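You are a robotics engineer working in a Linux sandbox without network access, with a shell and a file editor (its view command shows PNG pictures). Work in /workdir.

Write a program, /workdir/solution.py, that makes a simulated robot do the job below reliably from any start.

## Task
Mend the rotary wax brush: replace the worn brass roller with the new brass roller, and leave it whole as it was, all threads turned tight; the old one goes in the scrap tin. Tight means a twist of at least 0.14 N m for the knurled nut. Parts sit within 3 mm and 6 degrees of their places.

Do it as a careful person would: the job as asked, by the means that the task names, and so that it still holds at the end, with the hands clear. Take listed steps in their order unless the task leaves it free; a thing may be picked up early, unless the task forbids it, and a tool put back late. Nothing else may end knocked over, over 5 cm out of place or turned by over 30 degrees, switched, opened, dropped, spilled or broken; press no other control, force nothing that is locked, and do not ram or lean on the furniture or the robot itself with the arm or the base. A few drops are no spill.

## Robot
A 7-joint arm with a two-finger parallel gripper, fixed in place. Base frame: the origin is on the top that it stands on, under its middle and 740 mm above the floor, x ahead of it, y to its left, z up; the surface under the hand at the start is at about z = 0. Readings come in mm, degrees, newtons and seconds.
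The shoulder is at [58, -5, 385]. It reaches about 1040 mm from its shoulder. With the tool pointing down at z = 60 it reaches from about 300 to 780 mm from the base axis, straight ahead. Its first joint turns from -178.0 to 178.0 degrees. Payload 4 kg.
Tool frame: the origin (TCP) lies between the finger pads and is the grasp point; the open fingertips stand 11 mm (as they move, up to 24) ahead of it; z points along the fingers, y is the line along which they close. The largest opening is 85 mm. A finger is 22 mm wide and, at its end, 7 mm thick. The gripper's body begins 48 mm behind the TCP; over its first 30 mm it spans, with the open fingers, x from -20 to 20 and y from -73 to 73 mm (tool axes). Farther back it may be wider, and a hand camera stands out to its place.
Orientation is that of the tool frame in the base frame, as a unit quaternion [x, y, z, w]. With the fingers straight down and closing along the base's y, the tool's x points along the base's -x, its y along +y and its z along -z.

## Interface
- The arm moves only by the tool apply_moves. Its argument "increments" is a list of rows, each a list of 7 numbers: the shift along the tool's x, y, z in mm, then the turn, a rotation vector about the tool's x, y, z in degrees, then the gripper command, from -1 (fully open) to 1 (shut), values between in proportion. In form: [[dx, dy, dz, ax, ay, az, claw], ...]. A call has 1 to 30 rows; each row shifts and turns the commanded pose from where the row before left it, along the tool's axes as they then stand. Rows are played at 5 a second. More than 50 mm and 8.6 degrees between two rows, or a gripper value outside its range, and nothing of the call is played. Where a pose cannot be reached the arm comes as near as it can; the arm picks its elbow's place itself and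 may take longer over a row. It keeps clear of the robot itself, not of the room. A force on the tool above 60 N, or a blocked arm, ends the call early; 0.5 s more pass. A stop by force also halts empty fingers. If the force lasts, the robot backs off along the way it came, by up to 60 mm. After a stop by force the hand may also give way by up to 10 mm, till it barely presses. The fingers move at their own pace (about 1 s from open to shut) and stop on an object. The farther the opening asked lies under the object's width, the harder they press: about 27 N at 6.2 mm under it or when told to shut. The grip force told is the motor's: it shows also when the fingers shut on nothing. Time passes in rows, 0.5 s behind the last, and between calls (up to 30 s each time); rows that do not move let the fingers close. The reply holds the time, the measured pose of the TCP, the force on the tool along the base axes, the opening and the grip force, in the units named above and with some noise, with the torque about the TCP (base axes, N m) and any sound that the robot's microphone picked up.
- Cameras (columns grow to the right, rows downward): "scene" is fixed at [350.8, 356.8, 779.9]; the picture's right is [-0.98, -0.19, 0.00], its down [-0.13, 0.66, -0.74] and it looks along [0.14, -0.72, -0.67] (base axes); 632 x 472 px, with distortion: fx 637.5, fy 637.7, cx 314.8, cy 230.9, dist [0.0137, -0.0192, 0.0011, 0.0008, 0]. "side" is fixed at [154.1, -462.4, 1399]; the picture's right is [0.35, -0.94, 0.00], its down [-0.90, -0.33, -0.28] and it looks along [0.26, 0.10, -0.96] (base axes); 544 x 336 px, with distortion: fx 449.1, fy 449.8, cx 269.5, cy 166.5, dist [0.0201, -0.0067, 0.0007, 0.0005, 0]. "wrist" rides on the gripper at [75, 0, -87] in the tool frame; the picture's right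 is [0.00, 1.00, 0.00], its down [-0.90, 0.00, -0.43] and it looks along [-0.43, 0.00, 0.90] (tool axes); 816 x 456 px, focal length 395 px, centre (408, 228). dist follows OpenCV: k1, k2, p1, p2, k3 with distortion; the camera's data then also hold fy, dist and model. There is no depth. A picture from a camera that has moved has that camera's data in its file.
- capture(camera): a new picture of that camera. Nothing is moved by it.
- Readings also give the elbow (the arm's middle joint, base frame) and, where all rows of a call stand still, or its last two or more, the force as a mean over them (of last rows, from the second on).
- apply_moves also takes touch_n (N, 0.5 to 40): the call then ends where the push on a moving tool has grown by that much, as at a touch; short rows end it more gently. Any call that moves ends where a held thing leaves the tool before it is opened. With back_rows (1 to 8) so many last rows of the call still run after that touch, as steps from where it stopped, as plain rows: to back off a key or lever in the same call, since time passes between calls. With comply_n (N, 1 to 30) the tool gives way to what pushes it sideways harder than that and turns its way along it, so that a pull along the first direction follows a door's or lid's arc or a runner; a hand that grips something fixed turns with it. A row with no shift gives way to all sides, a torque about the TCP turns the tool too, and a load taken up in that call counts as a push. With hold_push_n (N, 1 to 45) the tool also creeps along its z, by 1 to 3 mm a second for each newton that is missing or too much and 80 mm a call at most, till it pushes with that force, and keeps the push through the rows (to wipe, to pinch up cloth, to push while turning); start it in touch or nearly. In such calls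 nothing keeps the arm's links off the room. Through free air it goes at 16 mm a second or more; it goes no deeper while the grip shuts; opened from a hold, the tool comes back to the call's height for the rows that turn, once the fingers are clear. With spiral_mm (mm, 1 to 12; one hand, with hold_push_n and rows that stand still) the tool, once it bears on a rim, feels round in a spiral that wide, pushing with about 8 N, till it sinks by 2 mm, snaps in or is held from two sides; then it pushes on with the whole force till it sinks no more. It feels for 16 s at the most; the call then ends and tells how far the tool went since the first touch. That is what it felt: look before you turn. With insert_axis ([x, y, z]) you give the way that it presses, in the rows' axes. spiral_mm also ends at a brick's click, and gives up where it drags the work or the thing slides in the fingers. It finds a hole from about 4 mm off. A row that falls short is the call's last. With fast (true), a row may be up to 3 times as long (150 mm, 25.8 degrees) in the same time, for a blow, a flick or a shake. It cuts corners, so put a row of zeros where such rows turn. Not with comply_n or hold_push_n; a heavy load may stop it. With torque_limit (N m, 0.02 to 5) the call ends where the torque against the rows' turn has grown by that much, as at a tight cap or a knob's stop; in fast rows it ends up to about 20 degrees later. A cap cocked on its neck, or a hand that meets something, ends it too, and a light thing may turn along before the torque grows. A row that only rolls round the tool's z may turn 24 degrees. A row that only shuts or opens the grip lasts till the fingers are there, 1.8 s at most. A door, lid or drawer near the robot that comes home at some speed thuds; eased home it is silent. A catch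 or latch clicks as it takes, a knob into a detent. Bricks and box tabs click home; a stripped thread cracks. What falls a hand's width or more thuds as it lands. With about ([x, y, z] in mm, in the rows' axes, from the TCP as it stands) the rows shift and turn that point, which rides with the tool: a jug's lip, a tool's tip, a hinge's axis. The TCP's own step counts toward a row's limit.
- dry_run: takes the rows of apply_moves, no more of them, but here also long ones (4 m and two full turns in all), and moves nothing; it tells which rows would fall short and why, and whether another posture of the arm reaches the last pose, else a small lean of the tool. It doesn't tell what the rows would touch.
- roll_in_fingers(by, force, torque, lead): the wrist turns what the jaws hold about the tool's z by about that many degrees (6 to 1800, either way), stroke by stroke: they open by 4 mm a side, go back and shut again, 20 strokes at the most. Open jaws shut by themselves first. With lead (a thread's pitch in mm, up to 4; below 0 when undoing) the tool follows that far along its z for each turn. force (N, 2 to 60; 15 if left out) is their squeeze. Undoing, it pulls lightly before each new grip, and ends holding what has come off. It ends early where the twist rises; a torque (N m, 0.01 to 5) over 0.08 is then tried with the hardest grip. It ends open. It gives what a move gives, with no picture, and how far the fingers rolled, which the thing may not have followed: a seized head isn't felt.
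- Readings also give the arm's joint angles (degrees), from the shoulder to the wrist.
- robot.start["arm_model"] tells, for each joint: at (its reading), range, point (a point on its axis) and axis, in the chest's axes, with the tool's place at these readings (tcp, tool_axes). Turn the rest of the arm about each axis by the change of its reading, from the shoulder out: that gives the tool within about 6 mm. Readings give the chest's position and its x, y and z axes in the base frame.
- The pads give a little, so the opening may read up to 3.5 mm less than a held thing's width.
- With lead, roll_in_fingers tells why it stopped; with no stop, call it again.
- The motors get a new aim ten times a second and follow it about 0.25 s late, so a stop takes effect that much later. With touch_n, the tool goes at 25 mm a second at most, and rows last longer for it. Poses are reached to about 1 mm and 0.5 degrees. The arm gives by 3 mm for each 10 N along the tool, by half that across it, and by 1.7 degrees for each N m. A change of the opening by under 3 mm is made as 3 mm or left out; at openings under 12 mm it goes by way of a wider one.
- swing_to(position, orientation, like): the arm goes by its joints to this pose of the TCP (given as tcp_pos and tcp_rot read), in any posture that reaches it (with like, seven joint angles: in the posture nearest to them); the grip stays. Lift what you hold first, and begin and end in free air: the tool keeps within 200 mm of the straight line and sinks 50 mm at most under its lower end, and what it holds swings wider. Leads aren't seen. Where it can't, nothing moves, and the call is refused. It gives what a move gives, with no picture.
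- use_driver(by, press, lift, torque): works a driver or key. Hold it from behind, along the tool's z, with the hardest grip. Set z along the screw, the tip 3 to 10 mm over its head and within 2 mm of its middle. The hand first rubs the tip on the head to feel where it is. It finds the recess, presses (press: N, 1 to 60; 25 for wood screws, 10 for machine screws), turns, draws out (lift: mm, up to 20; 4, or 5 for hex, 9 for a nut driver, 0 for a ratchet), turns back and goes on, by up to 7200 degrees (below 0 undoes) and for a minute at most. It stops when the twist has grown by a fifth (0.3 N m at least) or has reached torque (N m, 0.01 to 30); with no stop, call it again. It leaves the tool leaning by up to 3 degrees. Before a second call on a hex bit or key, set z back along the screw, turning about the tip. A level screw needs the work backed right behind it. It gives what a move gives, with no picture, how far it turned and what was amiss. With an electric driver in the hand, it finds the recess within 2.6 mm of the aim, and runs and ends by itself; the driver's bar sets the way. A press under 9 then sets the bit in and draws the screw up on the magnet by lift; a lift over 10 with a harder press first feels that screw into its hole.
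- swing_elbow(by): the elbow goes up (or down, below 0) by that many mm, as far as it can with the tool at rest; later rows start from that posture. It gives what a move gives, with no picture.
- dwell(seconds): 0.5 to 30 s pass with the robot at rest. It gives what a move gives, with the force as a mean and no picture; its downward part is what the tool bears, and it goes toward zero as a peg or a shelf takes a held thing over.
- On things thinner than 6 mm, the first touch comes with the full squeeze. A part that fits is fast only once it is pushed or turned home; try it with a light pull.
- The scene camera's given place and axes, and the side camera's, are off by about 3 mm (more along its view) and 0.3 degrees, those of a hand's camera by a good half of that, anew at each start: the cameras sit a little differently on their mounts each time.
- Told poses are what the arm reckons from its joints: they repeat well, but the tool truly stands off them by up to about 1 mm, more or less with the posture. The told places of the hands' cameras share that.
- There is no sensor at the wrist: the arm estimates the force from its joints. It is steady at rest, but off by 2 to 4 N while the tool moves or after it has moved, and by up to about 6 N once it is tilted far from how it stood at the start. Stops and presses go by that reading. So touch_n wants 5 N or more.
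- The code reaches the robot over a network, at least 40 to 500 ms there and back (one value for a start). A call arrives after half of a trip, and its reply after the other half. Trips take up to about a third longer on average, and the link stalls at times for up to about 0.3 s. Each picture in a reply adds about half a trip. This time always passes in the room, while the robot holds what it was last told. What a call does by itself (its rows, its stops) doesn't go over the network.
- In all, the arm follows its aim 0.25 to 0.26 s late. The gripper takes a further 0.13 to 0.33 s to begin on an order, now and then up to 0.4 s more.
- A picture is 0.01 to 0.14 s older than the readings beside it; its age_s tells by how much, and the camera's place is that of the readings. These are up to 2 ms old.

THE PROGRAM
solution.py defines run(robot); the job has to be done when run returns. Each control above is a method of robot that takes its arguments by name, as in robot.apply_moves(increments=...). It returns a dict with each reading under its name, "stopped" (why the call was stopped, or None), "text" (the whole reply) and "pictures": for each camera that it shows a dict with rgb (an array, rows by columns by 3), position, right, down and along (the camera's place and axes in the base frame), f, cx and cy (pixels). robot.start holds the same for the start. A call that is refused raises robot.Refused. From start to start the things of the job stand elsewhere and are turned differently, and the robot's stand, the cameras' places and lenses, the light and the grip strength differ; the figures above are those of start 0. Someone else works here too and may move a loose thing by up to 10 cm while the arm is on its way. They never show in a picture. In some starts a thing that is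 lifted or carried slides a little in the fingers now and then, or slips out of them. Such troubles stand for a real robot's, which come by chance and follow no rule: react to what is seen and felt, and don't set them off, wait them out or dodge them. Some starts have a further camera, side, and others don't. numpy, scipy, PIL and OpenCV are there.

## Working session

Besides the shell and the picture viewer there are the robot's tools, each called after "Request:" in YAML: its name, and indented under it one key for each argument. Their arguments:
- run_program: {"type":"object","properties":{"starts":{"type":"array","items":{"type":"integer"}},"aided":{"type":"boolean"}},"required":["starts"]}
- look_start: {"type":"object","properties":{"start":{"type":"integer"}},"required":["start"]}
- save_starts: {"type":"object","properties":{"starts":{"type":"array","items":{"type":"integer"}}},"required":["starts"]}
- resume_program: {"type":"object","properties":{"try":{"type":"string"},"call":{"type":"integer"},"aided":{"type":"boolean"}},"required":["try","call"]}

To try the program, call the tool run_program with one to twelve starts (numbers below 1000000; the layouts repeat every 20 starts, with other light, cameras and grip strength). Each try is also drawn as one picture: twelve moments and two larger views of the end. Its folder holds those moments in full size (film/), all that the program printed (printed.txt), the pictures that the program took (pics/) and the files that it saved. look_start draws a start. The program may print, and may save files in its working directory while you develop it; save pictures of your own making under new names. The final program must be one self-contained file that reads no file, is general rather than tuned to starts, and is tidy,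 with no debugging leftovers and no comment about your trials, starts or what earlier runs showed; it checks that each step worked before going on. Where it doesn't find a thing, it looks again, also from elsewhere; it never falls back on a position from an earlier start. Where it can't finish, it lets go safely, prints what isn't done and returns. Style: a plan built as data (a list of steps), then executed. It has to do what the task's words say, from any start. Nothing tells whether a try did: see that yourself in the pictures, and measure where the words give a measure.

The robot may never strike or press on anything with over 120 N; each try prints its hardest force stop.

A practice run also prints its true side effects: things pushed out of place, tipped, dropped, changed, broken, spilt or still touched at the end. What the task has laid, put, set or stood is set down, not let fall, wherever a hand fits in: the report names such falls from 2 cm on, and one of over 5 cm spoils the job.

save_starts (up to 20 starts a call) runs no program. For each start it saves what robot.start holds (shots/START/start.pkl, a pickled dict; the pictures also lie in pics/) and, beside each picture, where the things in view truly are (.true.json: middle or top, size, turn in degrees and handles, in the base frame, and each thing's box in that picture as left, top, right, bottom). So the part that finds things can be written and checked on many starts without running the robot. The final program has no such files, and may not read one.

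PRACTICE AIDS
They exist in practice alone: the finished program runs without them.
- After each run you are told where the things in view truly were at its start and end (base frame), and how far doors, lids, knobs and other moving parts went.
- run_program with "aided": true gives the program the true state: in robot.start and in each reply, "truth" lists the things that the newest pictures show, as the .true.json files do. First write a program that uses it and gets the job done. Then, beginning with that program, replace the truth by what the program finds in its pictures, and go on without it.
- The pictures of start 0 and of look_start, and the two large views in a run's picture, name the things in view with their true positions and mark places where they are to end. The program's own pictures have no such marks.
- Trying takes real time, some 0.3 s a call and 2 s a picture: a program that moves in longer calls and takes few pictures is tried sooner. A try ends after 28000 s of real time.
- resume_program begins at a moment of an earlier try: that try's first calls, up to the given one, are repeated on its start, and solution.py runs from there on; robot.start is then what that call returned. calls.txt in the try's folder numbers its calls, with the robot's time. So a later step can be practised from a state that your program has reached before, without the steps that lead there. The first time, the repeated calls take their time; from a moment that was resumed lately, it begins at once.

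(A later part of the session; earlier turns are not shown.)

Request:
run_program:
  starts: [8,14,7,1,3,5,10,12,15,17,19,22]
  aided: true

```text
start 8: the program ran to its end; ended at 854 s after 274 calls; force stops 0; side effects: none; picture: runs/015_start8/film.png
truly, at the start (base frame, mm): new brass roller middle [396.0, 268.0, 27.0], turned -95.0 degrees; brush spacer middle [520.0, 260.0, 123.0], turned 180.0 degrees; nylon roller middle [520.0, 260.0, 151.0], turned -180.0 degrees; clamp collar middle [520.0, 260.0, 178.0], turned -180.0 degrees; knurled nut middle [520.0, 260.0, 191.0], turned 180.0 degrees; worn brass roller middle [520.0, 260.0, 95.0], turned 180.0 degrees; scrap tin top [710.0, 270.0, 9.0], turned -180.0 degrees; wax brush leaflet middle [635.0, -26.0, 133.0], turned 172.0 degrees; brush handle middle [520.0, 260.0, 102.0], turned -180.0 degrees
truly, at the end (base frame, mm): new brass roller middle [520.0, 260.0, 95.0], turned -58.0 degrees; brush spacer middle [520.0, 260.0, 123.0], turned 167.0 degrees; nylon roller middle [520.0, 260.0, 151.0], turned -119.0 degrees; clamp collar middle [520.0, 260.0, 178.0], turned -167.0 degrees; knurled nut middle [520.0, 260.0, 191.0], turned -3.0 degrees; worn brass roller middle [707.0, 270.0, 31.0], turned 151.0 degrees; scrap tin top [710.0, 270.0, 9.0], turned -180.0 degrees; brush handle middle [520.0, 260.0, 102.0], turned -179.0 degrees; brush work board middle [520.0, 260.0, 27.0], turned -180.0 degrees; scrap tin middle [710.0, 270.0, 23.0], turned -180.0 degrees; wax brush leaflet middle [635.0, -26.0, 133.0], turned 172.0 degrees
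   forced drop spacer call 99 park/set_down/feel/go [611.1, 356.6, 63.2]
   call 99 While trying to take the spacer off: the spacer is not in the fingers.
   forced drop new brass roller call 159 fit/slide_down/feel/go [519.3, 260.5, 110.2]
The brush is mended, its nut is tight and the worn roller is in the tin.
real 905

start 14: the program ran to its end; ended at 988 s after 338 calls; force stops 0; side effects: none; picture: runs/015_start14/film.png
truly, at the start (base frame, mm): new brass roller middle [308.0, 378.0, 27.0], turned -78.0 degrees; brush spacer middle [470.0, 310.0, 123.0], turned 180.0 degrees; nylon roller middle [470.0, 310.0, 151.0], turned -180.0 degrees; clamp collar middle [470.0, 310.0, 178.0], turned -180.0 degrees; knurled nut middle [470.0, 310.0, 191.0], turned 180.0 degrees; worn brass roller middle [470.0, 310.0, 95.0], turned 180.0 degrees; scrap tin top [660.0, 320.0, 9.0], turned -180.0 degrees; brush handle middle [470.0, 310.0, 102.0], turned -180.0 degrees; brush work board middle [470.0, 310.0, 27.0], turned -180.0 degrees
truly, at the end (base frame, mm): new brass roller middle [470.0, 310.0, 95.0], turned -117.0 degrees; nylon roller middle [470.0, 310.0, 151.0], turned 3.0 degrees; clamp collar middle [470.0, 310.0, 178.0], turned 38.0 degrees; knurled nut middle [470.0, 310.0, 191.0], turned 79.0 degrees; worn brass roller middle [660.0, 318.0, 31.0], turned 151.0 degrees; scrap tin top [660.0, 320.0, 9.0], turned -180.0 degrees; brush handle middle [470.0, 310.0, 102.0], turned -179.0 degrees; brush work board middle [470.0, 310.0, 27.0], turned 180.0 degrees; scrap tin middle [660.0, 320.0, 23.0], turned -180.0 degrees; wax brush leaflet middle [377.0, 47.0, 133.0], turned 178.0 degrees
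   forced drop clamp collar call 64 park/travel/go/go [380.9, 280.9, 291.9]
   call 64 While trying to take the collar off: the clamp collar is not in the fingers.
   forced drop spacer call 181 fit/travel/go/go [465.0, 405.6, 262.4]
   call 181 While trying to fit the spacer: the spacer is not in the fingers.
   forced drop nylon roller call 223 fit/pick_up/go/go [278.6, 266.2, 60.5]
   call 223 While trying to fit the nylon roller: the arm stopped on its way: the held thing left the tool.
The brush is mended, its nut is tight and the worn roller is in the tin.
real 935

start 7: the program ran to its end; ended at 607 s after 183 calls; force stops 0; side effects: none; picture: runs/015_start7/film.png
truly, at the start (base frame, mm): new brass roller middle [325.0, 694.0, 27.0], turned 41.0 degrees; brush spacer middle [310.0, 430.0, 123.0], turned 90.0 degrees; nylon roller middle [310.0, 430.0, 151.0], turned 90.0 degrees; clamp collar middle [310.0, 430.0, 178.0], turned 90.0 degrees; knurled nut middle [310.0, 430.0, 191.0], turned 90.0 degrees; worn brass roller middle [310.0, 430.0, 95.0], turned 90.0 degrees; scrap tin top [320.0, 240.0, 9.0], turned 90.0 degrees; wax brush leaflet middle [-7.0, 452.0, 133.0], turned 96.0 degrees
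truly, at the end (base frame, mm): new brass roller middle [325.0, 694.0, 27.0], turned 41.0 degrees; brush spacer middle [310.0, 430.0, 123.0], turned 91.0 degrees; nylon roller middle [310.0, 430.0, 151.0], turned 91.0 degrees; clamp collar middle [261.0, 584.0, 25.0], turned 141.0 degrees; knurled nut middle [366.0, 345.0, 13.0], turned 160.0 degrees; worn brass roller middle [310.0, 430.0, 95.0], turned 91.0 degrees; scrap tin top [320.0, 240.0, 9.0], turned 90.0 degrees; brush handle middle [310.0, 430.0, 102.0], turned 91.0 degrees; brush work board middle [310.0, 430.0, 27.0], turned 90.0 degrees; wax brush leaflet middle [-7.0, 452.0, 133.0], turned 96.0 degrees
   forced drop knurled nut call 38 park/travel/go/go [323.6, 445.2, 292.2]
   call 38 While trying to unscrew the nut and set it aside: the knurled nut is not in the fingers.
   forced drop clamp collar call 65 park/travel/go/go [270.2, 573.4, 151.9]
   call 65 While trying to take the collar off: the clamp collar is not in the fingers.
   call 90 While trying to take the collar off: the clamp collar is nowhere to be seen.
   call 112 While trying to take the collar off: the clamp collar is nowhere to be seen.
   call 134 While trying to take the collar off: the clamp collar is nowhere to be seen.
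   call 156 While trying to take the collar off: the clamp collar is nowhere to be seen.
   call 178 While trying to take the collar off: the clamp collar is nowhere to be seen.
Not done: take the collar off; take the nylon roller off; take the spacer off; put the worn roller in the tin; fit the new roller; fit the spacer; fit the nylon roller; fit the collar; screw the nut on tight; take the hand away.
real 544

start 1: the program ran to its end; ended at 1041 s after 334 calls; force stops 0; side effects: none; picture: runs/015_start1/film.png
truly, at the start (base frame, mm): new brass roller middle [177.0, -220.0, 27.0], turned 126.0 degrees; brush spacer middle [160.0, -470.0, 123.0], turned 90.0 degrees; nylon roller middle [160.0, -470.0, 151.0], turned 90.0 degrees; clamp collar middle [160.0, -470.0, 178.0], turned 90.0 degrees; knurled nut middle [160.0, -470.0, 191.0], turned 90.0 degrees; worn brass roller middle [160.0, -470.0, 95.0], turned 90.0 degrees; scrap tin top [170.0, -660.0, 9.0], turned 90.0 degrees
truly, at the end (base frame, mm): new brass roller middle [160.0, -470.0, 95.0], turned 151.0 degrees; brush spacer middle [160.0, -470.0, 123.0], turned 84.0 degrees; nylon roller middle [160.0, -470.0, 151.0], turned 92.0 degrees; clamp collar middle [160.0, -470.0, 178.0], turned -47.0 degrees; knurled nut middle [160.0, -470.0, 191.0], turned 30.0 degrees; worn brass roller middle [172.0, -659.0, 31.0], turned 51.0 degrees; scrap tin top [170.0, -660.0, 9.0], turned 90.0 degrees; brush handle middle [160.0, -470.0, 102.0], turned 92.0 degrees; brush work board middle [160.0, -470.0, 27.0], turned 90.0 degrees; scrap tin middle [170.0, -660.0, 23.0], turned 90.0 degrees; wax brush leaflet middle [-134.0, -400.0, 133.0], turned 103.0 degrees
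   forced drop knurled nut call 33 unscrew/pull_off/feel/go [159.2, -469.7, 232.0]
   call 33 While trying to unscrew the nut and set it aside: the knurled nut is not in the fingers.
   forced drop knurled nut call 81 park/set_down/feel/go [71.6, -567.1, 29.0]
   forced drop spacer call 147 park/set_down/feel/go [257.1, -444.4, 31.2]
The brush is mended, its nut is tight and the worn roller is in the tin.
real 1132

start 3: the program ran to its end; ended at 672 s after 316 calls; force stops 0; side effects: none; picture: runs/015_start3/film.png
truly, at the start (base frame, mm): new brass roller middle [431.0, -180.0, 27.0], turned 24.0 degrees; brush spacer middle [410.0, -325.0, 123.0], turned 135.0 degrees; nylon roller middle [410.0, -325.0, 151.0], turned 135.0 degrees; clamp collar middle [410.0, -325.0, 178.0], turned 135.0 degrees; knurled nut middle [410.0, -325.0, 191.0], turned 135.0 degrees; worn brass roller middle [410.0, -325.0, 95.0], turned 135.0 degrees; scrap tin top [552.0, -452.0, 9.0], turned 135.0 degrees; brush handle middle [410.0, -325.0, 102.0], turned 135.0 degrees
truly, at the end (base frame, mm): new brass roller middle [411.0, -325.0, 95.0], turned 15.0 degrees; brush spacer middle [410.0, -325.0, 123.0], turned 98.0 degrees; nylon roller middle [411.0, -325.0, 151.0], turned 140.0 degrees; clamp collar middle [411.0, -325.0, 178.0], turned -175.0 degrees; knurled nut middle [361.0, -374.0, 13.0], turned 111.0 degrees; worn brass roller middle [555.0, -451.0, 31.0], turned 107.0 degrees; scrap tin top [552.0, -452.0, 9.0], turned 135.0 degrees; brush handle middle [411.0, -325.0, 102.0], turned 135.0 degrees; brush work board middle [410.0, -325.0, 27.0], turned 135.0 degrees; wax brush leaflet middle [234.0, -590.0, 133.0], turned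 128.0 degrees; scrap tin middle [552.0, -452.0, 23.0], turned 135.0 degrees
   forced drop knurled nut call 38 park/travel/go/go [414.2, -457.2, 151.8]
   call 38 While trying to unscrew the nut and set it aside: the knurled nut is not in the fingers.
   forced drop worn brass roller call 130 scrap/set_down/feel/go [547.3, -452.1, 57.7]
   forced drop spacer call 179 fit/travel/go/go [416.0, -320.5, 262.7]
   call 179 While trying to fit the spacer: the spacer is not in the fingers.
   call 263 While trying to screw the nut on tight: the fingers met something above the knurled nut.
   call 271 While trying to screw the nut on tight: the fingers met something above the knurled nut.
   call 279 While trying to screw the nut on tight: the fingers met something above the knurled nut.
   call 287 While trying to screw the nut on tight: the fingers met something above the knurled nut.
   call 296 While trying to screw the nut on tight: the fingers met something above the knurled nut.
   call 306 While trying to screw the nut on tight: the fingers met something above the knurled nut.
Not done: screw the nut on tight; take the hand away.
real 677

start 5: the program ran to its end; ended at 777 s after 250 calls; force stops 0; side effects: rb spacer on the floor; picture: runs/015_start5/film.png
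truly, at the start (base frame, mm): new brass roller middle [356.0, -26.0, 27.0], turned 80.0 degrees; brush spacer middle [481.0, -254.0, 123.0], turned 135.0 degrees; nylon roller middle [481.0, -254.0, 151.0], turned 135.0 degrees; clamp collar middle [481.0, -254.0, 178.0], turned 135.0 degrees; knurled nut middle [481.0, -254.0, 191.0], turned 135.0 degrees; worn brass roller middle [481.0, -254.0, 95.0], turned 135.0 degrees; scrap tin top [622.0, -382.0, 9.0], turned 135.0 degrees; brush handle middle [481.0, -254.0, 102.0], turned 135.0 degrees
truly, at the end (base frame, mm): new brass roller middle [356.0, -26.0, 27.0], turned 80.0 degrees; nylon roller middle [297.0, -167.0, 27.0], turned 146.0 degrees; clamp collar middle [459.0, -106.0, 10.0], turned -16.0 degrees; knurled nut middle [486.0, -385.0, 13.0], turned 13.0 degrees; worn brass roller middle [481.0, -255.0, 95.0], turned 136.0 degrees; scrap tin top [622.0, -382.0, 9.0], turned 135.0 degrees; brush handle middle [481.0, -254.0, 102.0], turned 136.0 degrees; brush work board middle [481.0, -254.0, 27.0], turned 135.0 degrees
   forced drop clamp collar call 55 park/go/go [474.8, -257.7, 291.8]
   call 55 While trying to take the collar off: the clamp collar is not in the fingers.
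   forced drop clamp collar call 71 lift_off/pull_off/feel/go [475.0, -256.7, 218.2]
   call 71 While trying to take the collar off: the clamp collar is not in the fingers.
   forced drop spacer call 131 park/travel/go/go [547.7, -184.8, 292.0]
   call 131 While trying to take the spacer off: the spacer is not in the fingers.
   call 155 While trying to take the spacer off: the spacer is nowhere to be seen.
   call 177 While trying to take the spacer off: the spacer is nowhere to be seen.
   call 199 While trying to take the spacer off: the spacer is nowhere to be seen.
   call 221 While trying to take the spacer off: the spacer is nowhere to be seen.
   call 243 While trying to take the spacer off: the spacer is nowhere to be seen.
Not done: take the spacer off; put the worn roller in the tin; fit the new roller; fit the spacer; fit the nylon roller; fit the collar; screw the nut on tight; take the hand away.
real 659

start 10: the program ran to its end; ended at 701 s after 196 calls; force stops 0; side effects: rb nylon on the floor; picture: runs/015_start10/film.png
truly, at the start (base frame, mm): new brass roller middle [337.0, -256.0, 27.0], turned -10.0 degrees; brush spacer middle [446.0, -290.0, 123.0], turned 135.0 degrees; nylon roller middle [446.0, -290.0, 151.0], turned 135.0 degrees; clamp collar middle [446.0, -290.0, 178.0], turned 135.0 degrees; knurled nut middle [446.0, -290.0, 191.0], turned 135.0 degrees; worn brass roller middle [446.0, -290.0, 95.0], turned 135.0 degrees; scrap tin top [587.0, -417.0, 9.0], turned 135.0 degrees; wax brush leaflet middle [277.0, -576.0, 133.0], turned 155.0 degrees
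truly, at the end (base frame, mm): new brass roller middle [337.0, -256.0, 27.0], turned -10.0 degrees; brush spacer middle [446.0, -290.0, 123.0], turned 135.0 degrees; nylon roller middle [1678.0, -760.0, -713.0], turned 129.0 degrees; clamp collar middle [375.0, -123.0, 10.0], turned 146.0 degrees; knurled nut middle [450.0, -423.0, 13.0], turned 18.0 degrees; worn brass roller middle [445.0, -290.0, 95.0], turned 136.0 degrees; scrap tin top [587.0, -417.0, 9.0], turned 135.0 degrees; brush handle middle [446.0, -290.0, 102.0], turned 136.0 degrees; brush work board middle [446.0, -290.0, 27.0], turned 135.0 degrees
   forced drop nylon roller call 81 park/travel/go/go [495.6, -284.5, 291.6]
   call 81 While trying to take the nylon roller off: the nylon roller is not in the fingers.
   call 105 While trying to take the nylon roller off: the nylon roller is nowhere to be seen.
   call 127 While trying to take the nylon roller off: the nylon roller is nowhere to be seen.
   call 149 While trying to take the nylon roller off: the nylon roller is nowhere to be seen.
   call 171 While trying to take the nylon roller off: the nylon roller is nowhere to be seen.
   call 193 While trying to take the nylon roller off: the nylon roller is nowhere to be seen.
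Not done: take the nylon roller off; take the spacer off; put the worn roller in the tin; fit the new roller; fit the spacer; fit the nylon roller; fit the collar; screw the nut on tight; take the hand away.
real 581

start 12: the program ran to its end; ended at 760 s after 324 calls; force stops 0; side effects: rb collar on the floor; picture: runs/015_start12/film.png
truly, at the start (base frame, mm): new brass roller middle [112.0, -240.0, 27.0], turned 109.0 degrees; brush spacer middle [10.0, -420.0, 123.0], turned 90.0 degrees; nylon roller middle [10.0, -420.0, 151.0], turned 90.0 degrees; clamp collar middle [10.0, -420.0, 178.0], turned 90.0 degrees; knurled nut middle [10.0, -420.0, 191.0], turned 90.0 degrees; worn brass roller middle [10.0, -420.0, 95.0], turned 90.0 degrees; scrap tin top [20.0, -610.0, 9.0], turned 90.0 degrees; wax brush leaflet middle [-276.0, -331.0, 133.0], turned 82.0 degrees; brush handle middle [10.0, -420.0, 102.0], turned 90.0 degrees
truly, at the end (base frame, mm): new brass roller middle [10.0, -420.0, 95.0], turned 92.0 degrees; brush spacer middle [9.0, -420.0, 123.0], turned -125.0 degrees; nylon roller middle [10.0, -420.0, 151.0], turned 89.0 degrees; clamp collar middle [29.0, 16.0, -720.0], turned 50.0 degrees; knurled nut middle [-79.0, -515.0, 13.0], turned -24.0 degrees; worn brass roller middle [18.0, -611.0, 31.0], turned 141.0 degrees; scrap tin top [20.0, -610.0, 9.0], turned 90.0 degrees; brush handle middle [10.0, -420.0, 102.0], turned 90.0 degrees; brush work board middle [10.0, -420.0, 27.0], turned 90.0 degrees; scrap tin middle [20.0, -610.0, 23.0], turned 90.0 degrees; wax brush leaflet middle [-276.0, -331.0, 133.0], turned 82.0 degrees
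   forced drop spacer call 181 fit/travel/go/go [108.3, -396.1, 262.0]
   call 181 While trying to fit the spacer: the spacer is not in the fingers.
   forced drop clamp collar call 251 fit/travel/go/go [16.7, -420.2, 263.2]
   call 251 While trying to fit the collar: the clamp collar is not in the fingers.
   call 269 While trying to fit the collar: the arm stopped on its way: out of reach.
   call 281 While trying to fit the collar: the arm stopped on its way: out of reach.
   call 293 While trying to fit the collar: the arm stopped on its way: out of reach.
   call 305 While trying to fit the collar: the arm stopped on its way: out of reach.
   call 315 While trying to fit the collar: the arm stopped on its way: out of reach.
Not done: fit the collar; screw the nut on tight; take the hand away.
real 678

start 15: the program ran to its end; ended at 939 s after 371 calls; force stops 0; side effects: none; picture: runs/015_start15/film.png
truly, at the start (base frame, mm): new brass roller middle [323.0, -81.0, 27.0], turned 110.0 degrees; brush spacer middle [375.0, -290.0, 123.0], turned 135.0 degrees; nylon roller middle [375.0, -290.0, 151.0], turned 135.0 degrees; clamp collar middle [375.0, -290.0, 178.0], turned 135.0 degrees; knurled nut middle [375.0, -290.0, 191.0], turned 135.0 degrees; worn brass roller middle [375.0, -290.0, 95.0], turned 135.0 degrees; scrap tin top [516.0, -417.0, 9.0], turned 135.0 degrees
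truly, at the end (base frame, mm): new brass roller middle [375.0, -290.0, 95.0], turned -102.0 degrees; nylon roller middle [375.0, -290.0, 151.0], turned 141.0 degrees; clamp collar middle [374.0, -290.0, 178.0], turned -4.0 degrees; knurled nut middle [380.0, -370.0, 20.0], turned -4.0 degrees; worn brass roller middle [514.0, -416.0, 31.0], turned 96.0 degrees; scrap tin top [516.0, -417.0, 9.0], turned 135.0 degrees; brush handle middle [375.0, -290.0, 102.0], turned 135.0 degrees; brush work board middle [375.0, -290.0, 27.0], turned 135.0 degrees; scrap tin middle [516.0, -417.0, 23.0], turned 135.0 degrees
   forced drop knurled nut call 256 tighten/start_nut/travel/go/go [376.1, -355.9, 261.3]
   call 256 While trying to screw the nut on tight: the knurled nut is not in the fingers.
   call 280 While trying to screw the nut on tight: the knurled nut is nowhere to be seen.
   call 302 While trying to screw the nut on tight: the knurled nut is nowhere to be seen.
   call 324 While trying to screw the nut on tight: the knurled nut is nowhere to be seen.
   call 346 While trying to screw the nut on tight: the knurled nut is nowhere to be seen.
   call 368 While trying to screw the nut on tight: the knurled nut is nowhere to be seen.
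Not done: screw the nut on tight; take the hand away.
real 815

start 17: the program ran to its end; ended at 945 s after 371 calls; force stops 0; side effects: none; picture: runs/015_start17/film.png
truly, at the start (base frame, mm): new brass roller middle [34.0, -264.0, 27.0], turned -85.0 degrees; brush spacer middle [60.0, -520.0, 123.0], turned 90.0 degrees; nylon roller middle [60.0, -520.0, 151.0], turned 90.0 degrees; clamp collar middle [60.0, -520.0, 178.0], turned 90.0 degrees; knurled nut middle [60.0, -520.0, 191.0], turned 90.0 degrees; worn brass roller middle [60.0, -520.0, 95.0], turned 90.0 degrees; scrap tin top [70.0, -710.0, 9.0], turned 90.0 degrees; wax brush leaflet middle [-230.0, -462.0, 133.0], turned 77.0 degrees
truly, at the end (base frame, mm): new brass roller middle [60.0, -520.0, 95.0], turned -89.0 degrees; brush spacer middle [60.0, -520.0, 123.0], turned 104.0 degrees; nylon roller middle [60.0, -520.0, 151.0], turned -29.0 degrees; clamp collar middle [60.0, -520.0, 178.0], turned -41.0 degrees; knurled nut middle [60.0, -520.0, 191.0], turned -90.0 degrees; worn brass roller middle [70.0, -707.0, 31.0], turned 51.0 degrees; scrap tin top [70.0, -710.0, 9.0], turned 90.0 degrees; brush handle middle [60.0, -520.0, 102.0], turned 91.0 degrees; brush work board middle [60.0, -520.0, 27.0], turned 90.0 degrees; scrap tin middle [70.0, -710.0, 23.0], turned 90.0 degrees; wax brush leaflet middle [-230.0, -462.0, 133.0], turned 77.0 degrees
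   forced drop nylon roller call 87 park/set_down/feel/go [150.8, -591.5, 56.9]
   forced drop spacer call 188 fit/slide_down/feel/go [66.7, -515.3, 149.5]
   call 200 While trying to fit the spacer: the spacer does not go down the shaft.
   forced drop spacer call 207 fit/park/set_down/feel/go [157.4, -491.9, 47.2]
   call 207 While trying to fit the spacer: the spacer is not in the fingers.
   forced drop clamp collar call 277 fit/travel/go/go [125.0, -348.4, 262.3]
   call 277 While trying to fit the collar: the clamp collar is not in the fingers.
The brush is mended, its nut is tight and the worn roller is in the tin.
real 949

start 19: the program ran to its end; ended at 888 s after 349 calls; force stops 0; side effects: none; picture: runs/015_start19/film.png
truly, at the start (base frame, mm): new brass roller middle [231.0, -187.0, 27.0], turned -12.0 degrees; nylon roller middle [375.0, -219.0, 151.0], turned 135.0 degrees; clamp collar middle [375.0, -219.0, 178.0], turned 135.0 degrees; knurled nut middle [375.0, -219.0, 191.0], turned 135.0 degrees; worn brass roller middle [375.0, -219.0, 95.0], turned 135.0 degrees; scrap tin top [516.0, -346.0, 9.0], turned 135.0 degrees; wax brush leaflet middle [184.0, -483.0, 133.0], turned 145.0 degrees; brush handle middle [375.0, -219.0, 102.0], turned 135.0 degrees
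truly, at the end (base frame, mm): new brass roller middle [375.0, -219.0, 95.0], turned -46.0 degrees; nylon roller middle [375.0, -219.0, 151.0], turned -43.0 degrees; clamp collar middle [375.0, -219.0, 178.0], turned 148.0 degrees; knurled nut middle [375.0, -219.0, 191.0], turned -49.0 degrees; worn brass roller middle [518.0, -347.0, 31.0], turned 76.0 degrees; scrap tin top [516.0, -346.0, 9.0], turned 135.0 degrees; brush handle middle [375.0, -219.0, 102.0], turned 136.0 degrees; brush work board middle [375.0, -219.0, 27.0], turned 135.0 degrees; scrap tin middle [516.0, -346.0, 23.0], turned 135.0 degrees; wax brush leaflet middle [184.0, -483.0, 133.0], turned 145.0 degrees
   forced drop knurled nut call 41 park/set_down/feel/go [379.7, -350.2, 28.6]
   forced drop nylon roller call 88 park/set_down/feel/go [206.0, -82.2, 45.4]
   forced drop worn brass roller call 126 scrap/lift_off/pull_off/feel/go [374.4, -219.2, 162.3]
   call 126 While trying to put the worn roller in the tin: the worn brass roller is not in the fingers.
   forced drop worn brass roller call 150 scrap/set_down/feel/go [518.0, -347.3, 48.4]
   forced drop knurled nut call 282 tighten/start_nut/slide_down/feel/go [375.8, -220.2, 224.2]
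   forced drop knurled nut call 284 tighten/start_nut/slide_down/feel/go [377.2, -219.9, 223.9]
   call 293 While trying to screw the nut on tight: the knurled nut does not go down the shaft.
The brush is mended, its nut is tight and the worn roller is in the tin.
real 981

start 22: the program ran to its end; ended at 846 s after 310 calls; force stops 0; side effects: none; picture: runs/015_start22/film.png
truly, at the start (base frame, mm): new brass roller middle [234.0, -160.0, 27.0], turned 169.0 degrees; brush spacer middle [375.0, -290.0, 123.0], turned 135.0 degrees; nylon roller middle [375.0, -290.0, 151.0], turned 135.0 degrees; clamp collar middle [375.0, -290.0, 178.0], turned 135.0 degrees; knurled nut middle [375.0, -290.0, 191.0], turned 135.0 degrees; worn brass roller middle [375.0, -290.0, 95.0], turned 135.0 degrees; scrap tin top [516.0, -417.0, 9.0], turned 135.0 degrees; brush handle middle [375.0, -290.0, 102.0], turned 135.0 degrees; brush work board middle [375.0, -290.0, 27.0], turned 135.0 degrees
truly, at the end (base frame, mm): new brass roller middle [139.0, -17.0, 27.0], turned -97.0 degrees; brush spacer middle [422.0, -209.0, 11.0], turned 125.0 degrees; nylon roller middle [209.0, -252.0, 27.0], turned 126.0 degrees; clamp collar middle [489.0, -278.0, 10.0], turned -12.0 degrees; knurled nut middle [380.0, -422.0, 13.0], turned 21.0 degrees; worn brass roller middle [515.0, -419.0, 31.0], turned 95.0 degrees; scrap tin top [516.0, -417.0, 9.0], turned 135.0 degrees; brush handle middle [375.0, -290.0, 102.0], turned 135.0 degrees; brush work board middle [375.0, -290.0, 27.0], turned 135.0 degrees; wax brush leaflet middle [228.0, -521.0, 133.0], turned 129.0 degrees; scrap tin middle [516.0, -417.0, 23.0], turned 135.0 degrees
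   forced drop clamp collar call 54 park/go/go [369.5, -292.2, 291.4]
   call 54 While trying to take the collar off: the clamp collar is not in the fingers.
   forced drop new brass roller call 166 fit/travel/go/go [376.0, -287.1, 262.1]
   call 166 While trying to fit the new roller: the new brass roller is not in the fingers.
   call 192 While trying to fit the new roller: the new brass roller is nowhere to be seen.
   call 220 While trying to fit the new roller: the new brass roller is nowhere to be seen.
   call 248 While trying to fit the new roller: the new brass roller is nowhere to be seen.
   call 277 While trying to fit the new roller: the new brass roller is nowhere to be seen.
   call 305 While trying to fit the new roller: the new brass roller is nowhere to be seen.
Not done: fit the new roller; fit the spacer; fit the nylon roller; fit the collar; screw the nut on tight; take the hand away.
real 693
```

```bash
cd /workdir && ls && wc -l src/* && cat build.sh && cat src/00_head.py src/10_view.py
```

```text
__pycache__
build.sh
c1.py
c2.py
ds.pk
ds.py
ds2.py
dv.py
e1.py
e2.py
e3.py
e4.py
ev.py
ev2.py
k1.py
k2.py
lg.py
lib.py
m.png
m_scene.png
m_wrist.png
mont.py
o.txt
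old_40_job.py
ov.py
pics
plan.py
pv.py
q.py
runs
sh.py
shots
sl.py
solution.py
src
start0
t1.py
t2.py
t3.py
t4.py
t5.py
t6.py
t7.py
t8.py
truth.py
v1.py
v2.py
v3.py
v4.py
   76 src/00_head.py
   54 src/10_view.py
  183 src/20_vision.py
  183 src/30_arm.py
  647 src/40_job.py
  103 src/90_debug.py
 1246 total
#!/bin/sh
cd /workdir
cat src/00_head.py src/10_view.py src/20_vision.py src/30_arm.py src/4*.py > solution.py
if [ "$1" = "dbg" ]; then
  cat src/90_debug.py >> solution.py
  echo "_DROP=${DROP:-0}; _WHICH='${WHICH:-knurled clamp nylon spacer worn new}'" >> solution.py
  if [ -n "$2" ]; then python3 - "$2" "$3" >> solution.py <<'P'
import sys,glob,base64,pickle
b=open(sorted(glob.glob(f'runs/{sys.argv[1]}*'))[0]+f'/state_{int(sys.argv[2]):03d}.pk','rb').read()
print(f"_RESUME={base64.b64encode(b)!r}; _RESUME_N={int(sys.argv[2])}")
P
  else echo "_RESUME=None" >> solution.py; fi
fi
python3 -m py_compile solution.py
"""Replace the worn brass roller of a rotary wax brush.

The brush stands upright in a block on a green work board. Its hexagon shaft carries, from
below, the brass roller, a spacer, the nylon roller, a collar and a knurled nut. The parts
come off one by one and wait on the board, the worn roller goes into the tin, and the stack
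is built up again on the new roller. The shaft is longer than the fingers, so the hand leans
for everything but the nut; the wrist camera then looks straight down on what it holds.

Lengths are in mm and angles in degrees, in the base frame unless said otherwise.
"""
from contextlib import suppress
from dataclasses import dataclass

import cv2
import numpy as np
from scipy.spatial.transform import Rotation


@dataclass(frozen=True)
class Part:
    name: str
    width: float
    height: float
    seat: float      # height of its underside on the brush
    rim: float       # radius of its flat top face
    bore: float      # radius of its round bore; 0 for a hexagon
    colour: str
    lean: float      # of the hand that grips it


LEAN = 40.0
NUT = Part("knurled nut", 30, 15, 183.5, 14.7, 4.6, "grey", 0.0)
COLLAR = Part("clamp collar", 40, 10, 173, 19.7, 6.9, "grey", LEAN)
NYLON = Part("nylon roller", 54, 44, 129, 19.0, 0, "blue", LEAN)
SPACER = Part("spacer", 36, 12, 117, 18.0, 6.7, "red", LEAN)
WORN = Part("worn brass roller", 54, 44, 73, 19.0, 0, "dull", LEAN)
NEW = Part("new brass roller", 54, 44, 73, 19.0, 0, "brass", LEAN)

BOARD, BOARD_TOP = (540, 260), 5.0
TIN, TIN_FLOOR, TIN_RIM = (118, 108), 9.0, 40.0
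BLOCK_HALF, BLOCK_TOP = 45.0, 53.0
SHAFT_TOP, HEX_TOP = 198.0, 176.0
PITCH, THREAD = 1.25, 7.5            # the nut's thread, and how much of it engages
TWISTS = (0.3, 0.24, 0.19)           # N m, asked for in turn; tight is 0.14
UP = np.array([0.0, 0.0, 1.0])


class Trouble(Exception):
    """A step did not work."""


def wrap(angle, period=360.0):
    return (angle + period / 2) % period - period / 2


def level(angle):
    """The level unit vector at this heading."""
    return np.array([np.cos(np.radians(angle)), np.sin(np.radians(angle)), 0.0])


def at(point, z):
    return np.array([point[0], point[1], z], float)


def apart(a, b):
    return float(np.hypot(a[0] - b[0], a[1] - b[1]))


def bearing(point):
    """The heading from the robot to this point."""
    return float(np.degrees(np.arctan2(point[1], point[0])))


def within_box(point, middle, heading, size):
    offset = at(point, 0) - at(middle, 0)
    return abs(offset @ level(heading)) < size[0] / 2 and abs(offset @ level(heading + 90)) < size[1] / 2
# ---------------------------------------------------------------- pictures

class View:
    """One picture with its camera. `cast` is the camera's tint; with none given, the
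    picture's light surfaces count as grey."""

    def __init__(self, pic, cast=None):
        rgb = np.asarray(pic["rgb"], np.float32)
        if cast is None:
            pixels = rgb[::4, ::4].reshape(-1, 3)
            pixels = pixels[pixels.max(axis=1) <= max(250, np.median(pixels.max(axis=1)))]
            light = pixels.sum(axis=1)
            cast = np.median(pixels[light >= np.percentile(light, 80)], axis=0) + 1
            cast = cast / cast.mean()
        self.rgb, self.cast = rgb / cast, cast
        self.eye = np.asarray(pic["position"], float)
        self.axes = np.array([pic["right"], pic["down"], pic["along"]], float)
        self.focal = np.array([pic["f"], pic.get("fy", pic["f"])], float)
        self.middle = np.array([pic["cx"], pic["cy"]], float) - 0.5
        self.dist = np.asarray(pic.get("dist", np.zeros(5)), float)

    def project(self, points):
        cam = (np.asarray(points, float) - self.eye) @ self.axes.T
        depth = np.maximum(cam[..., 2], 1e-3)
        x, y = np.clip(cam[..., 0] / depth, -2, 2), np.clip(cam[..., 1] / depth, -2, 2)
        k1, k2, p1, p2, k3 = self.dist
        r2 = x * x + y * y
        gain = np.maximum(1 + r2 * (k1 + r2 * (k2 + r2 * k3)), 0.7)
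        u = x * gain + 2 * p1 * x * y + p2 * (r2 + 2 * x * x)
        v = y * gain + p1 * (r2 + 2 * y * y) + 2 * p2 * x * y
        return np.stack([u, v], -1) * self.focal + self.middle

    def sample(self, points):
        """Colours at a 2-D array of points, and whether each lies in the picture."""
        px = self.project(points).astype(np.float32)
        rows, cols = self.rgb.shape[:2]
        seen = (px[..., 0] > 1) & (px[..., 0] < cols - 2) & (px[..., 1] > 1) & (px[..., 1] < rows - 2)
        return cv2.remap(self.rgb, px, None, cv2.INTER_LINEAR, borderMode=cv2.BORDER_REPLICATE), seen

    def from_above(self, centre, half, z, step):
        """The level plane at height z as a map: its points, colours and what is seen."""
        span = np.arange(-half, half + step / 2, step)
        x, y = np.meshgrid(centre[0] + span, centre[1] + span)
        points = np.stack([x, y, np.full_like(x, z)], -1)
        return (points, *self.sample(points))

    def around(self, centre, radii, angles):
        """Colours on level circles, one row for each angle."""
        spokes = np.stack([np.cos(angles), np.sin(angles), 0 * angles], -1)
        return self.sample(centre + spokes[:, None, :] * np.asarray(radii)[..., None])

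    def at_height(self, point, z):
        """Where the line of sight through a point has the height z."""
        return self.eye + (point - self.eye) * (z - self.eye[2]) / (point[2] - self.eye[2])
```

```bash
cd /workdir && cat src/20_vision.py
```

```text
def greenness(rgb):
    """1 where a colour is the board's green, 0 where it is not."""
    r, g, b = np.moveaxis(np.log(rgb + 6.0), -1, 0)
    return np.clip((g - r - 0.09) / 0.08, 0, 1) * np.clip((g - b + 0.03) / 0.05, 0, 1)


def edge_field(rgb, seen):
    """Edges as complex numbers: strength from 0 to 1, at twice the angle of their normal."""
    tone = cv2.GaussianBlur(np.log(rgb + 12.0), (0, 0), 0.8)
    slope = cv2.Sobel(tone, -1, 1, 0, scale=0.125) + 1j * cv2.Sobel(tone, -1, 0, 1, scale=0.125)
    field = (slope * slope).mean(-1)
    inside = cv2.erode(seen.astype(np.uint8), np.ones((5, 5), np.uint8))
    return inside * field / (np.abs(field) + 0.03 ** 2)


def correlate(image, kernel):
    return cv2.filter2D(image.astype(np.float32), -1, kernel.astype(np.float32),
                        borderType=cv2.BORDER_CONSTANT)


def follows(field, outline):
    """How well the edges round each place follow an outline, given like an edge field."""
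    outline = outline / np.abs(outline).sum()
    return correlate(field.real, outline.real) + correlate(field.imag, outline.imag)


def patch(half, step):
    """Offsets from a kernel's middle, as complex numbers."""
    span = np.arange(-np.ceil(half / step), np.ceil(half / step) + 1) * step
    return span[None, :] + 1j * span[:, None]


def find_board(views):
    """The middle of the green board and the heading of its length, or None."""
    step, green = 6.0, 0.0
    for view in views:
        points, rgb, seen = view.from_above((0, 0), 1020, BOARD_TOP, step)
        green = np.maximum(green, greenness(rgb) * seen)
    offsets, best = patch(340, step), (0.0, None, None)
    for heading in np.arange(0, 180, 1.5):
        turned = offsets * np.exp(-1j * np.radians(heading))
        outside = np.maximum(np.abs(turned.real) - BOARD[0] / 2, np.abs(turned.imag) - BOARD[1] / 2)
        kernel = np.where(outside < 0, 1.0, -1.0 * (outside < 30))
        score = correlate(green, kernel / (outside < 0).sum())
        if score.max() > best[0]:
            best = (score.max(), points[np.unravel_index(score.argmax(), score.shape)], heading)
    return best[1:] if best[0] > 0.55 else None


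def find_tin(view, near, within):
    """The middle of the tin's rim and the heading of its length, or None."""
    step = 1.5
    points, rgb, seen = view.from_above(near, within + 90, TIN_RIM, step)
    field, offsets, best = edge_field(rgb, seen), patch(86, step), (0.0, None, None)
    inner = (np.abs(offsets) < 50).astype(float)
    allowed = correlate(np.maximum(greenness(rgb), ~seen), inner / inner.sum()) < 0.06
    allowed &= np.linalg.norm(points - at(near, TIN_RIM), axis=-1) <= within
    for heading in np.arange(0, 180, 3.0):
        turn = np.exp(1j * np.radians(heading))
        du, dv = np.abs((offsets / turn).real) - TIN[0] / 2, np.abs((offsets / turn).imag) - TIN[1] / 2
        outline = np.exp(-((np.maximum(du, dv) + 1) / 2.5) ** 2) * np.where(du > dv, 1, -1) * turn ** 2
        score = follows(field, outline) * allowed
        if score.max() > best[0]:
            best = (score.max(), points[np.unravel_index(score.argmax(), score.shape)], heading)
    return best[1:] if best[0] > 0.45 else None


def face_and_ring(view, centre, part):
    """Colours on a part's top face and just outside it, one row for each 4 degrees."""
    angles = np.linspace(0, 2 * np.pi, 90, endpoint=False)
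    return (view.around(centre, np.linspace(0.55, 0.85, 4) * part.rim, angles)[0],
            view.around(centre, part.rim + np.arange(2.0, 6.0), angles)[0])


def has_colour(view, centre, part):
    """Whether a round face has the part's colour, and the bristles round it too."""
    face, ring = (np.log(c + 6).reshape(-1, 3) for c in face_and_ring(view, centre, part))
    r, g, b = np.median(face, axis=0)
    red, blue = r > max(g, b) + 0.3, b > max(r + 0.35, g + 0.12)
    grey = not red and not blue and greenness(np.exp([r, g, b]) - 6) < 0.9
    yellow = np.percentile(ring[:, 1] - ring[:, 2], 80) - (g - b)
    return {"red": red, "blue": blue, "grey": grey,
            "brass": grey and yellow > 0.3, "dull": grey and yellow < 0.45}[part.colour]


def stands_free(view, centre, part):
    """Whether a face is smooth, with bristles round it for a roller, and for the rest with
    a hole in it and bare ground all round."""
    face, ring = (np.log(c + 14).mean(axis=1) for c in face_and_ring(view, centre, part))
    rough_face, rough_ring = (np.median(np.abs(c - np.roll(c, n, 0)).mean(1)) for c, n in ((face, 4), (ring, 2)))
    if rough_face > 0.04 + 14 / (view.eye[2] - centre[2]):
        return False
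    if part.bore == 0:
        return rough_ring > 0.08
    hole = np.log(view.around(centre, np.array([0.3, 0.6]) * part.bore, np.arange(0, 6.2, 0.4))[0] + 14)
    face_to_ring, face_to_hole = (np.linalg.norm(c - np.median(face, axis=0), axis=-1) for c in (ring, hole))
    return rough_ring < 0.1 and np.percentile(face_to_ring, 35) > 0.12 and np.percentile(face_to_hole, 70) > 0.42


def radial_edges(view, centre, radii, angles):
    """Edge strength across level circles, one row for each angle."""
    outer, seen = view.around(centre, radii + 0.2, angles)
    inner, _ = view.around(centre, radii - 0.2, angles)
    return np.linalg.norm(np.sqrt(outer + 4) - np.sqrt(inner + 4), axis=-1) * seen


def fit_face(view, part, centre):
    """Fits the circles of a part's level top face. Gives its middle, with the height taken
    from how large it looks, and the share of its outline that stands out from the grain."""
    angles = np.linspace(0, 2 * np.pi, 96, endpoint=False)
    circles = [r for r in (part.rim, part.bore) if r]
    model = np.vstack([np.column_stack([np.cos(angles), np.sin(angles), 0 * angles + r / part.rim])
                       for r in circles])
    offsets, rows = np.arange(-80, 81) * 0.1, np.arange(len(model))

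    def edges():
        return np.vstack([radial_edges(view, centre, np.abs(r + offsets), angles) for r in circles])

    def moved(change):
        return view.eye + (centre + at(change, 0) - view.eye) / (1 + change[2] / part.rim)

    table = edges()
    table = table / (table + 0.5 * np.median(table.max(axis=1)) + 0.1)
    span = np.linspace(-1.5, 1.5, 13)
    trials = np.stack(np.meshgrid(span, span, span[1:-1]), -1).reshape(-1, 3)
    columns = np.clip(np.rint(trials @ model.T / 0.1).astype(int) + 80, 0, 160)
    centre = moved(trials[table[rows, columns].sum(axis=1).argmax()])
    for window in (0.8, 0.6, 0.5):
        table = edges()
        peak = np.clip((table * np.exp(-0.5 * (offsets / window) ** 2)).argmax(axis=1), 4, 156)
        near = peak[:, None] + np.arange(-4, 5)
        mass = table[rows[:, None], near] ** 2 + 1e-9
        error, strength = (mass * offsets[near]).sum(1) / mass.sum(1), table[rows, peak]
        change = np.zeros(3)
        for _ in range(5):
            weight = strength / (strength + 0.4) / (1 + ((error - model @ change) / 0.2) ** 2) + 1e-6
            change = np.linalg.lstsq(model * weight[:, None], error * weight, rcond=None)[0]
        centre = moved(change)
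    grain = np.median(table[:len(angles), 20:55])
    found = (np.abs(error - model @ change) < 0.6) & (strength > 3.5 * grain + 0.03)
    return centre, float(min(found.mean(), found[:len(angles)].mean() + 0.1))


def round_spots(view, part, near, within):
    """Where the part's top face may be, at the height of `near`, with scores; the best first."""
    step = float(np.clip((view.eye[2] - near[2]) / 400, 0.6, 1.2))
    points, rgb, seen = view.from_above(near, within + part.rim + 5, near[2], step)
    field, offsets = edge_field(rgb, seen), patch(part.rim + 4, step)

    def ring(radius):
        return follows(field, np.exp(-(np.abs(offsets) - radius) ** 2 + 2j * np.angle(offsets)))

    score = 0.6 * np.max([ring(part.rim * scale) for scale in (0.96, 1.0, 1.04)], axis=0)
    score = (score + 0.4 * ring(part.bore or 6.3)) * (np.linalg.norm(points - near, axis=-1) <= within)
    peaks = np.argwhere((score == cv2.dilate(score, np.ones((15, 15)))) & (score > 0.26))
    return [(points[p], score[p]) for p in sorted(map(tuple, peaks), key=lambda peak: -score[peak])[:14]]


def find_faces(view, part, near, within):
    """Gives, one by one, the middles of round faces that have the part's size and colour."""
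    for guess, score in round_spots(view, part, near, within):
        if has_colour(view, guess, part):
            centre, share = fit_face(view, part, guess)
            if score * share > 0.235 and abs(centre[2] - near[2]) < 3 + 0.07 * (view.eye[2] - near[2]):
                yield centre


def find_face(view, part, near, within):
    return next(find_faces(view, part, near, within), None)


def hexagon_turn(view, centre):
    """The heading of the flats of a hexagon bore, from 0 to 60, and how clear it is."""
    step = 0.15
    _, rgb, _ = view.from_above(centre, 12, centre[2], step)
    tone = cv2.GaussianBlur(np.sqrt(rgb + 4).sum(axis=-1), (0, 0), 0.35 / step)
    slope = cv2.Sobel(tone, -1, 1, 0) + 1j * cv2.Sobel(tone, -1, 0, 1)
    offsets = patch(12, step)
    weight = np.abs(slope) ** 2 * (np.abs(np.abs(offsets) - 6.5) < 2.2)
    vote = (weight * np.exp(6j * np.angle(slope))).sum() / (weight.sum() + 1e-9)
    return float(np.angle(vote, deg=True) / 6 % 60), float(abs(vote))
```

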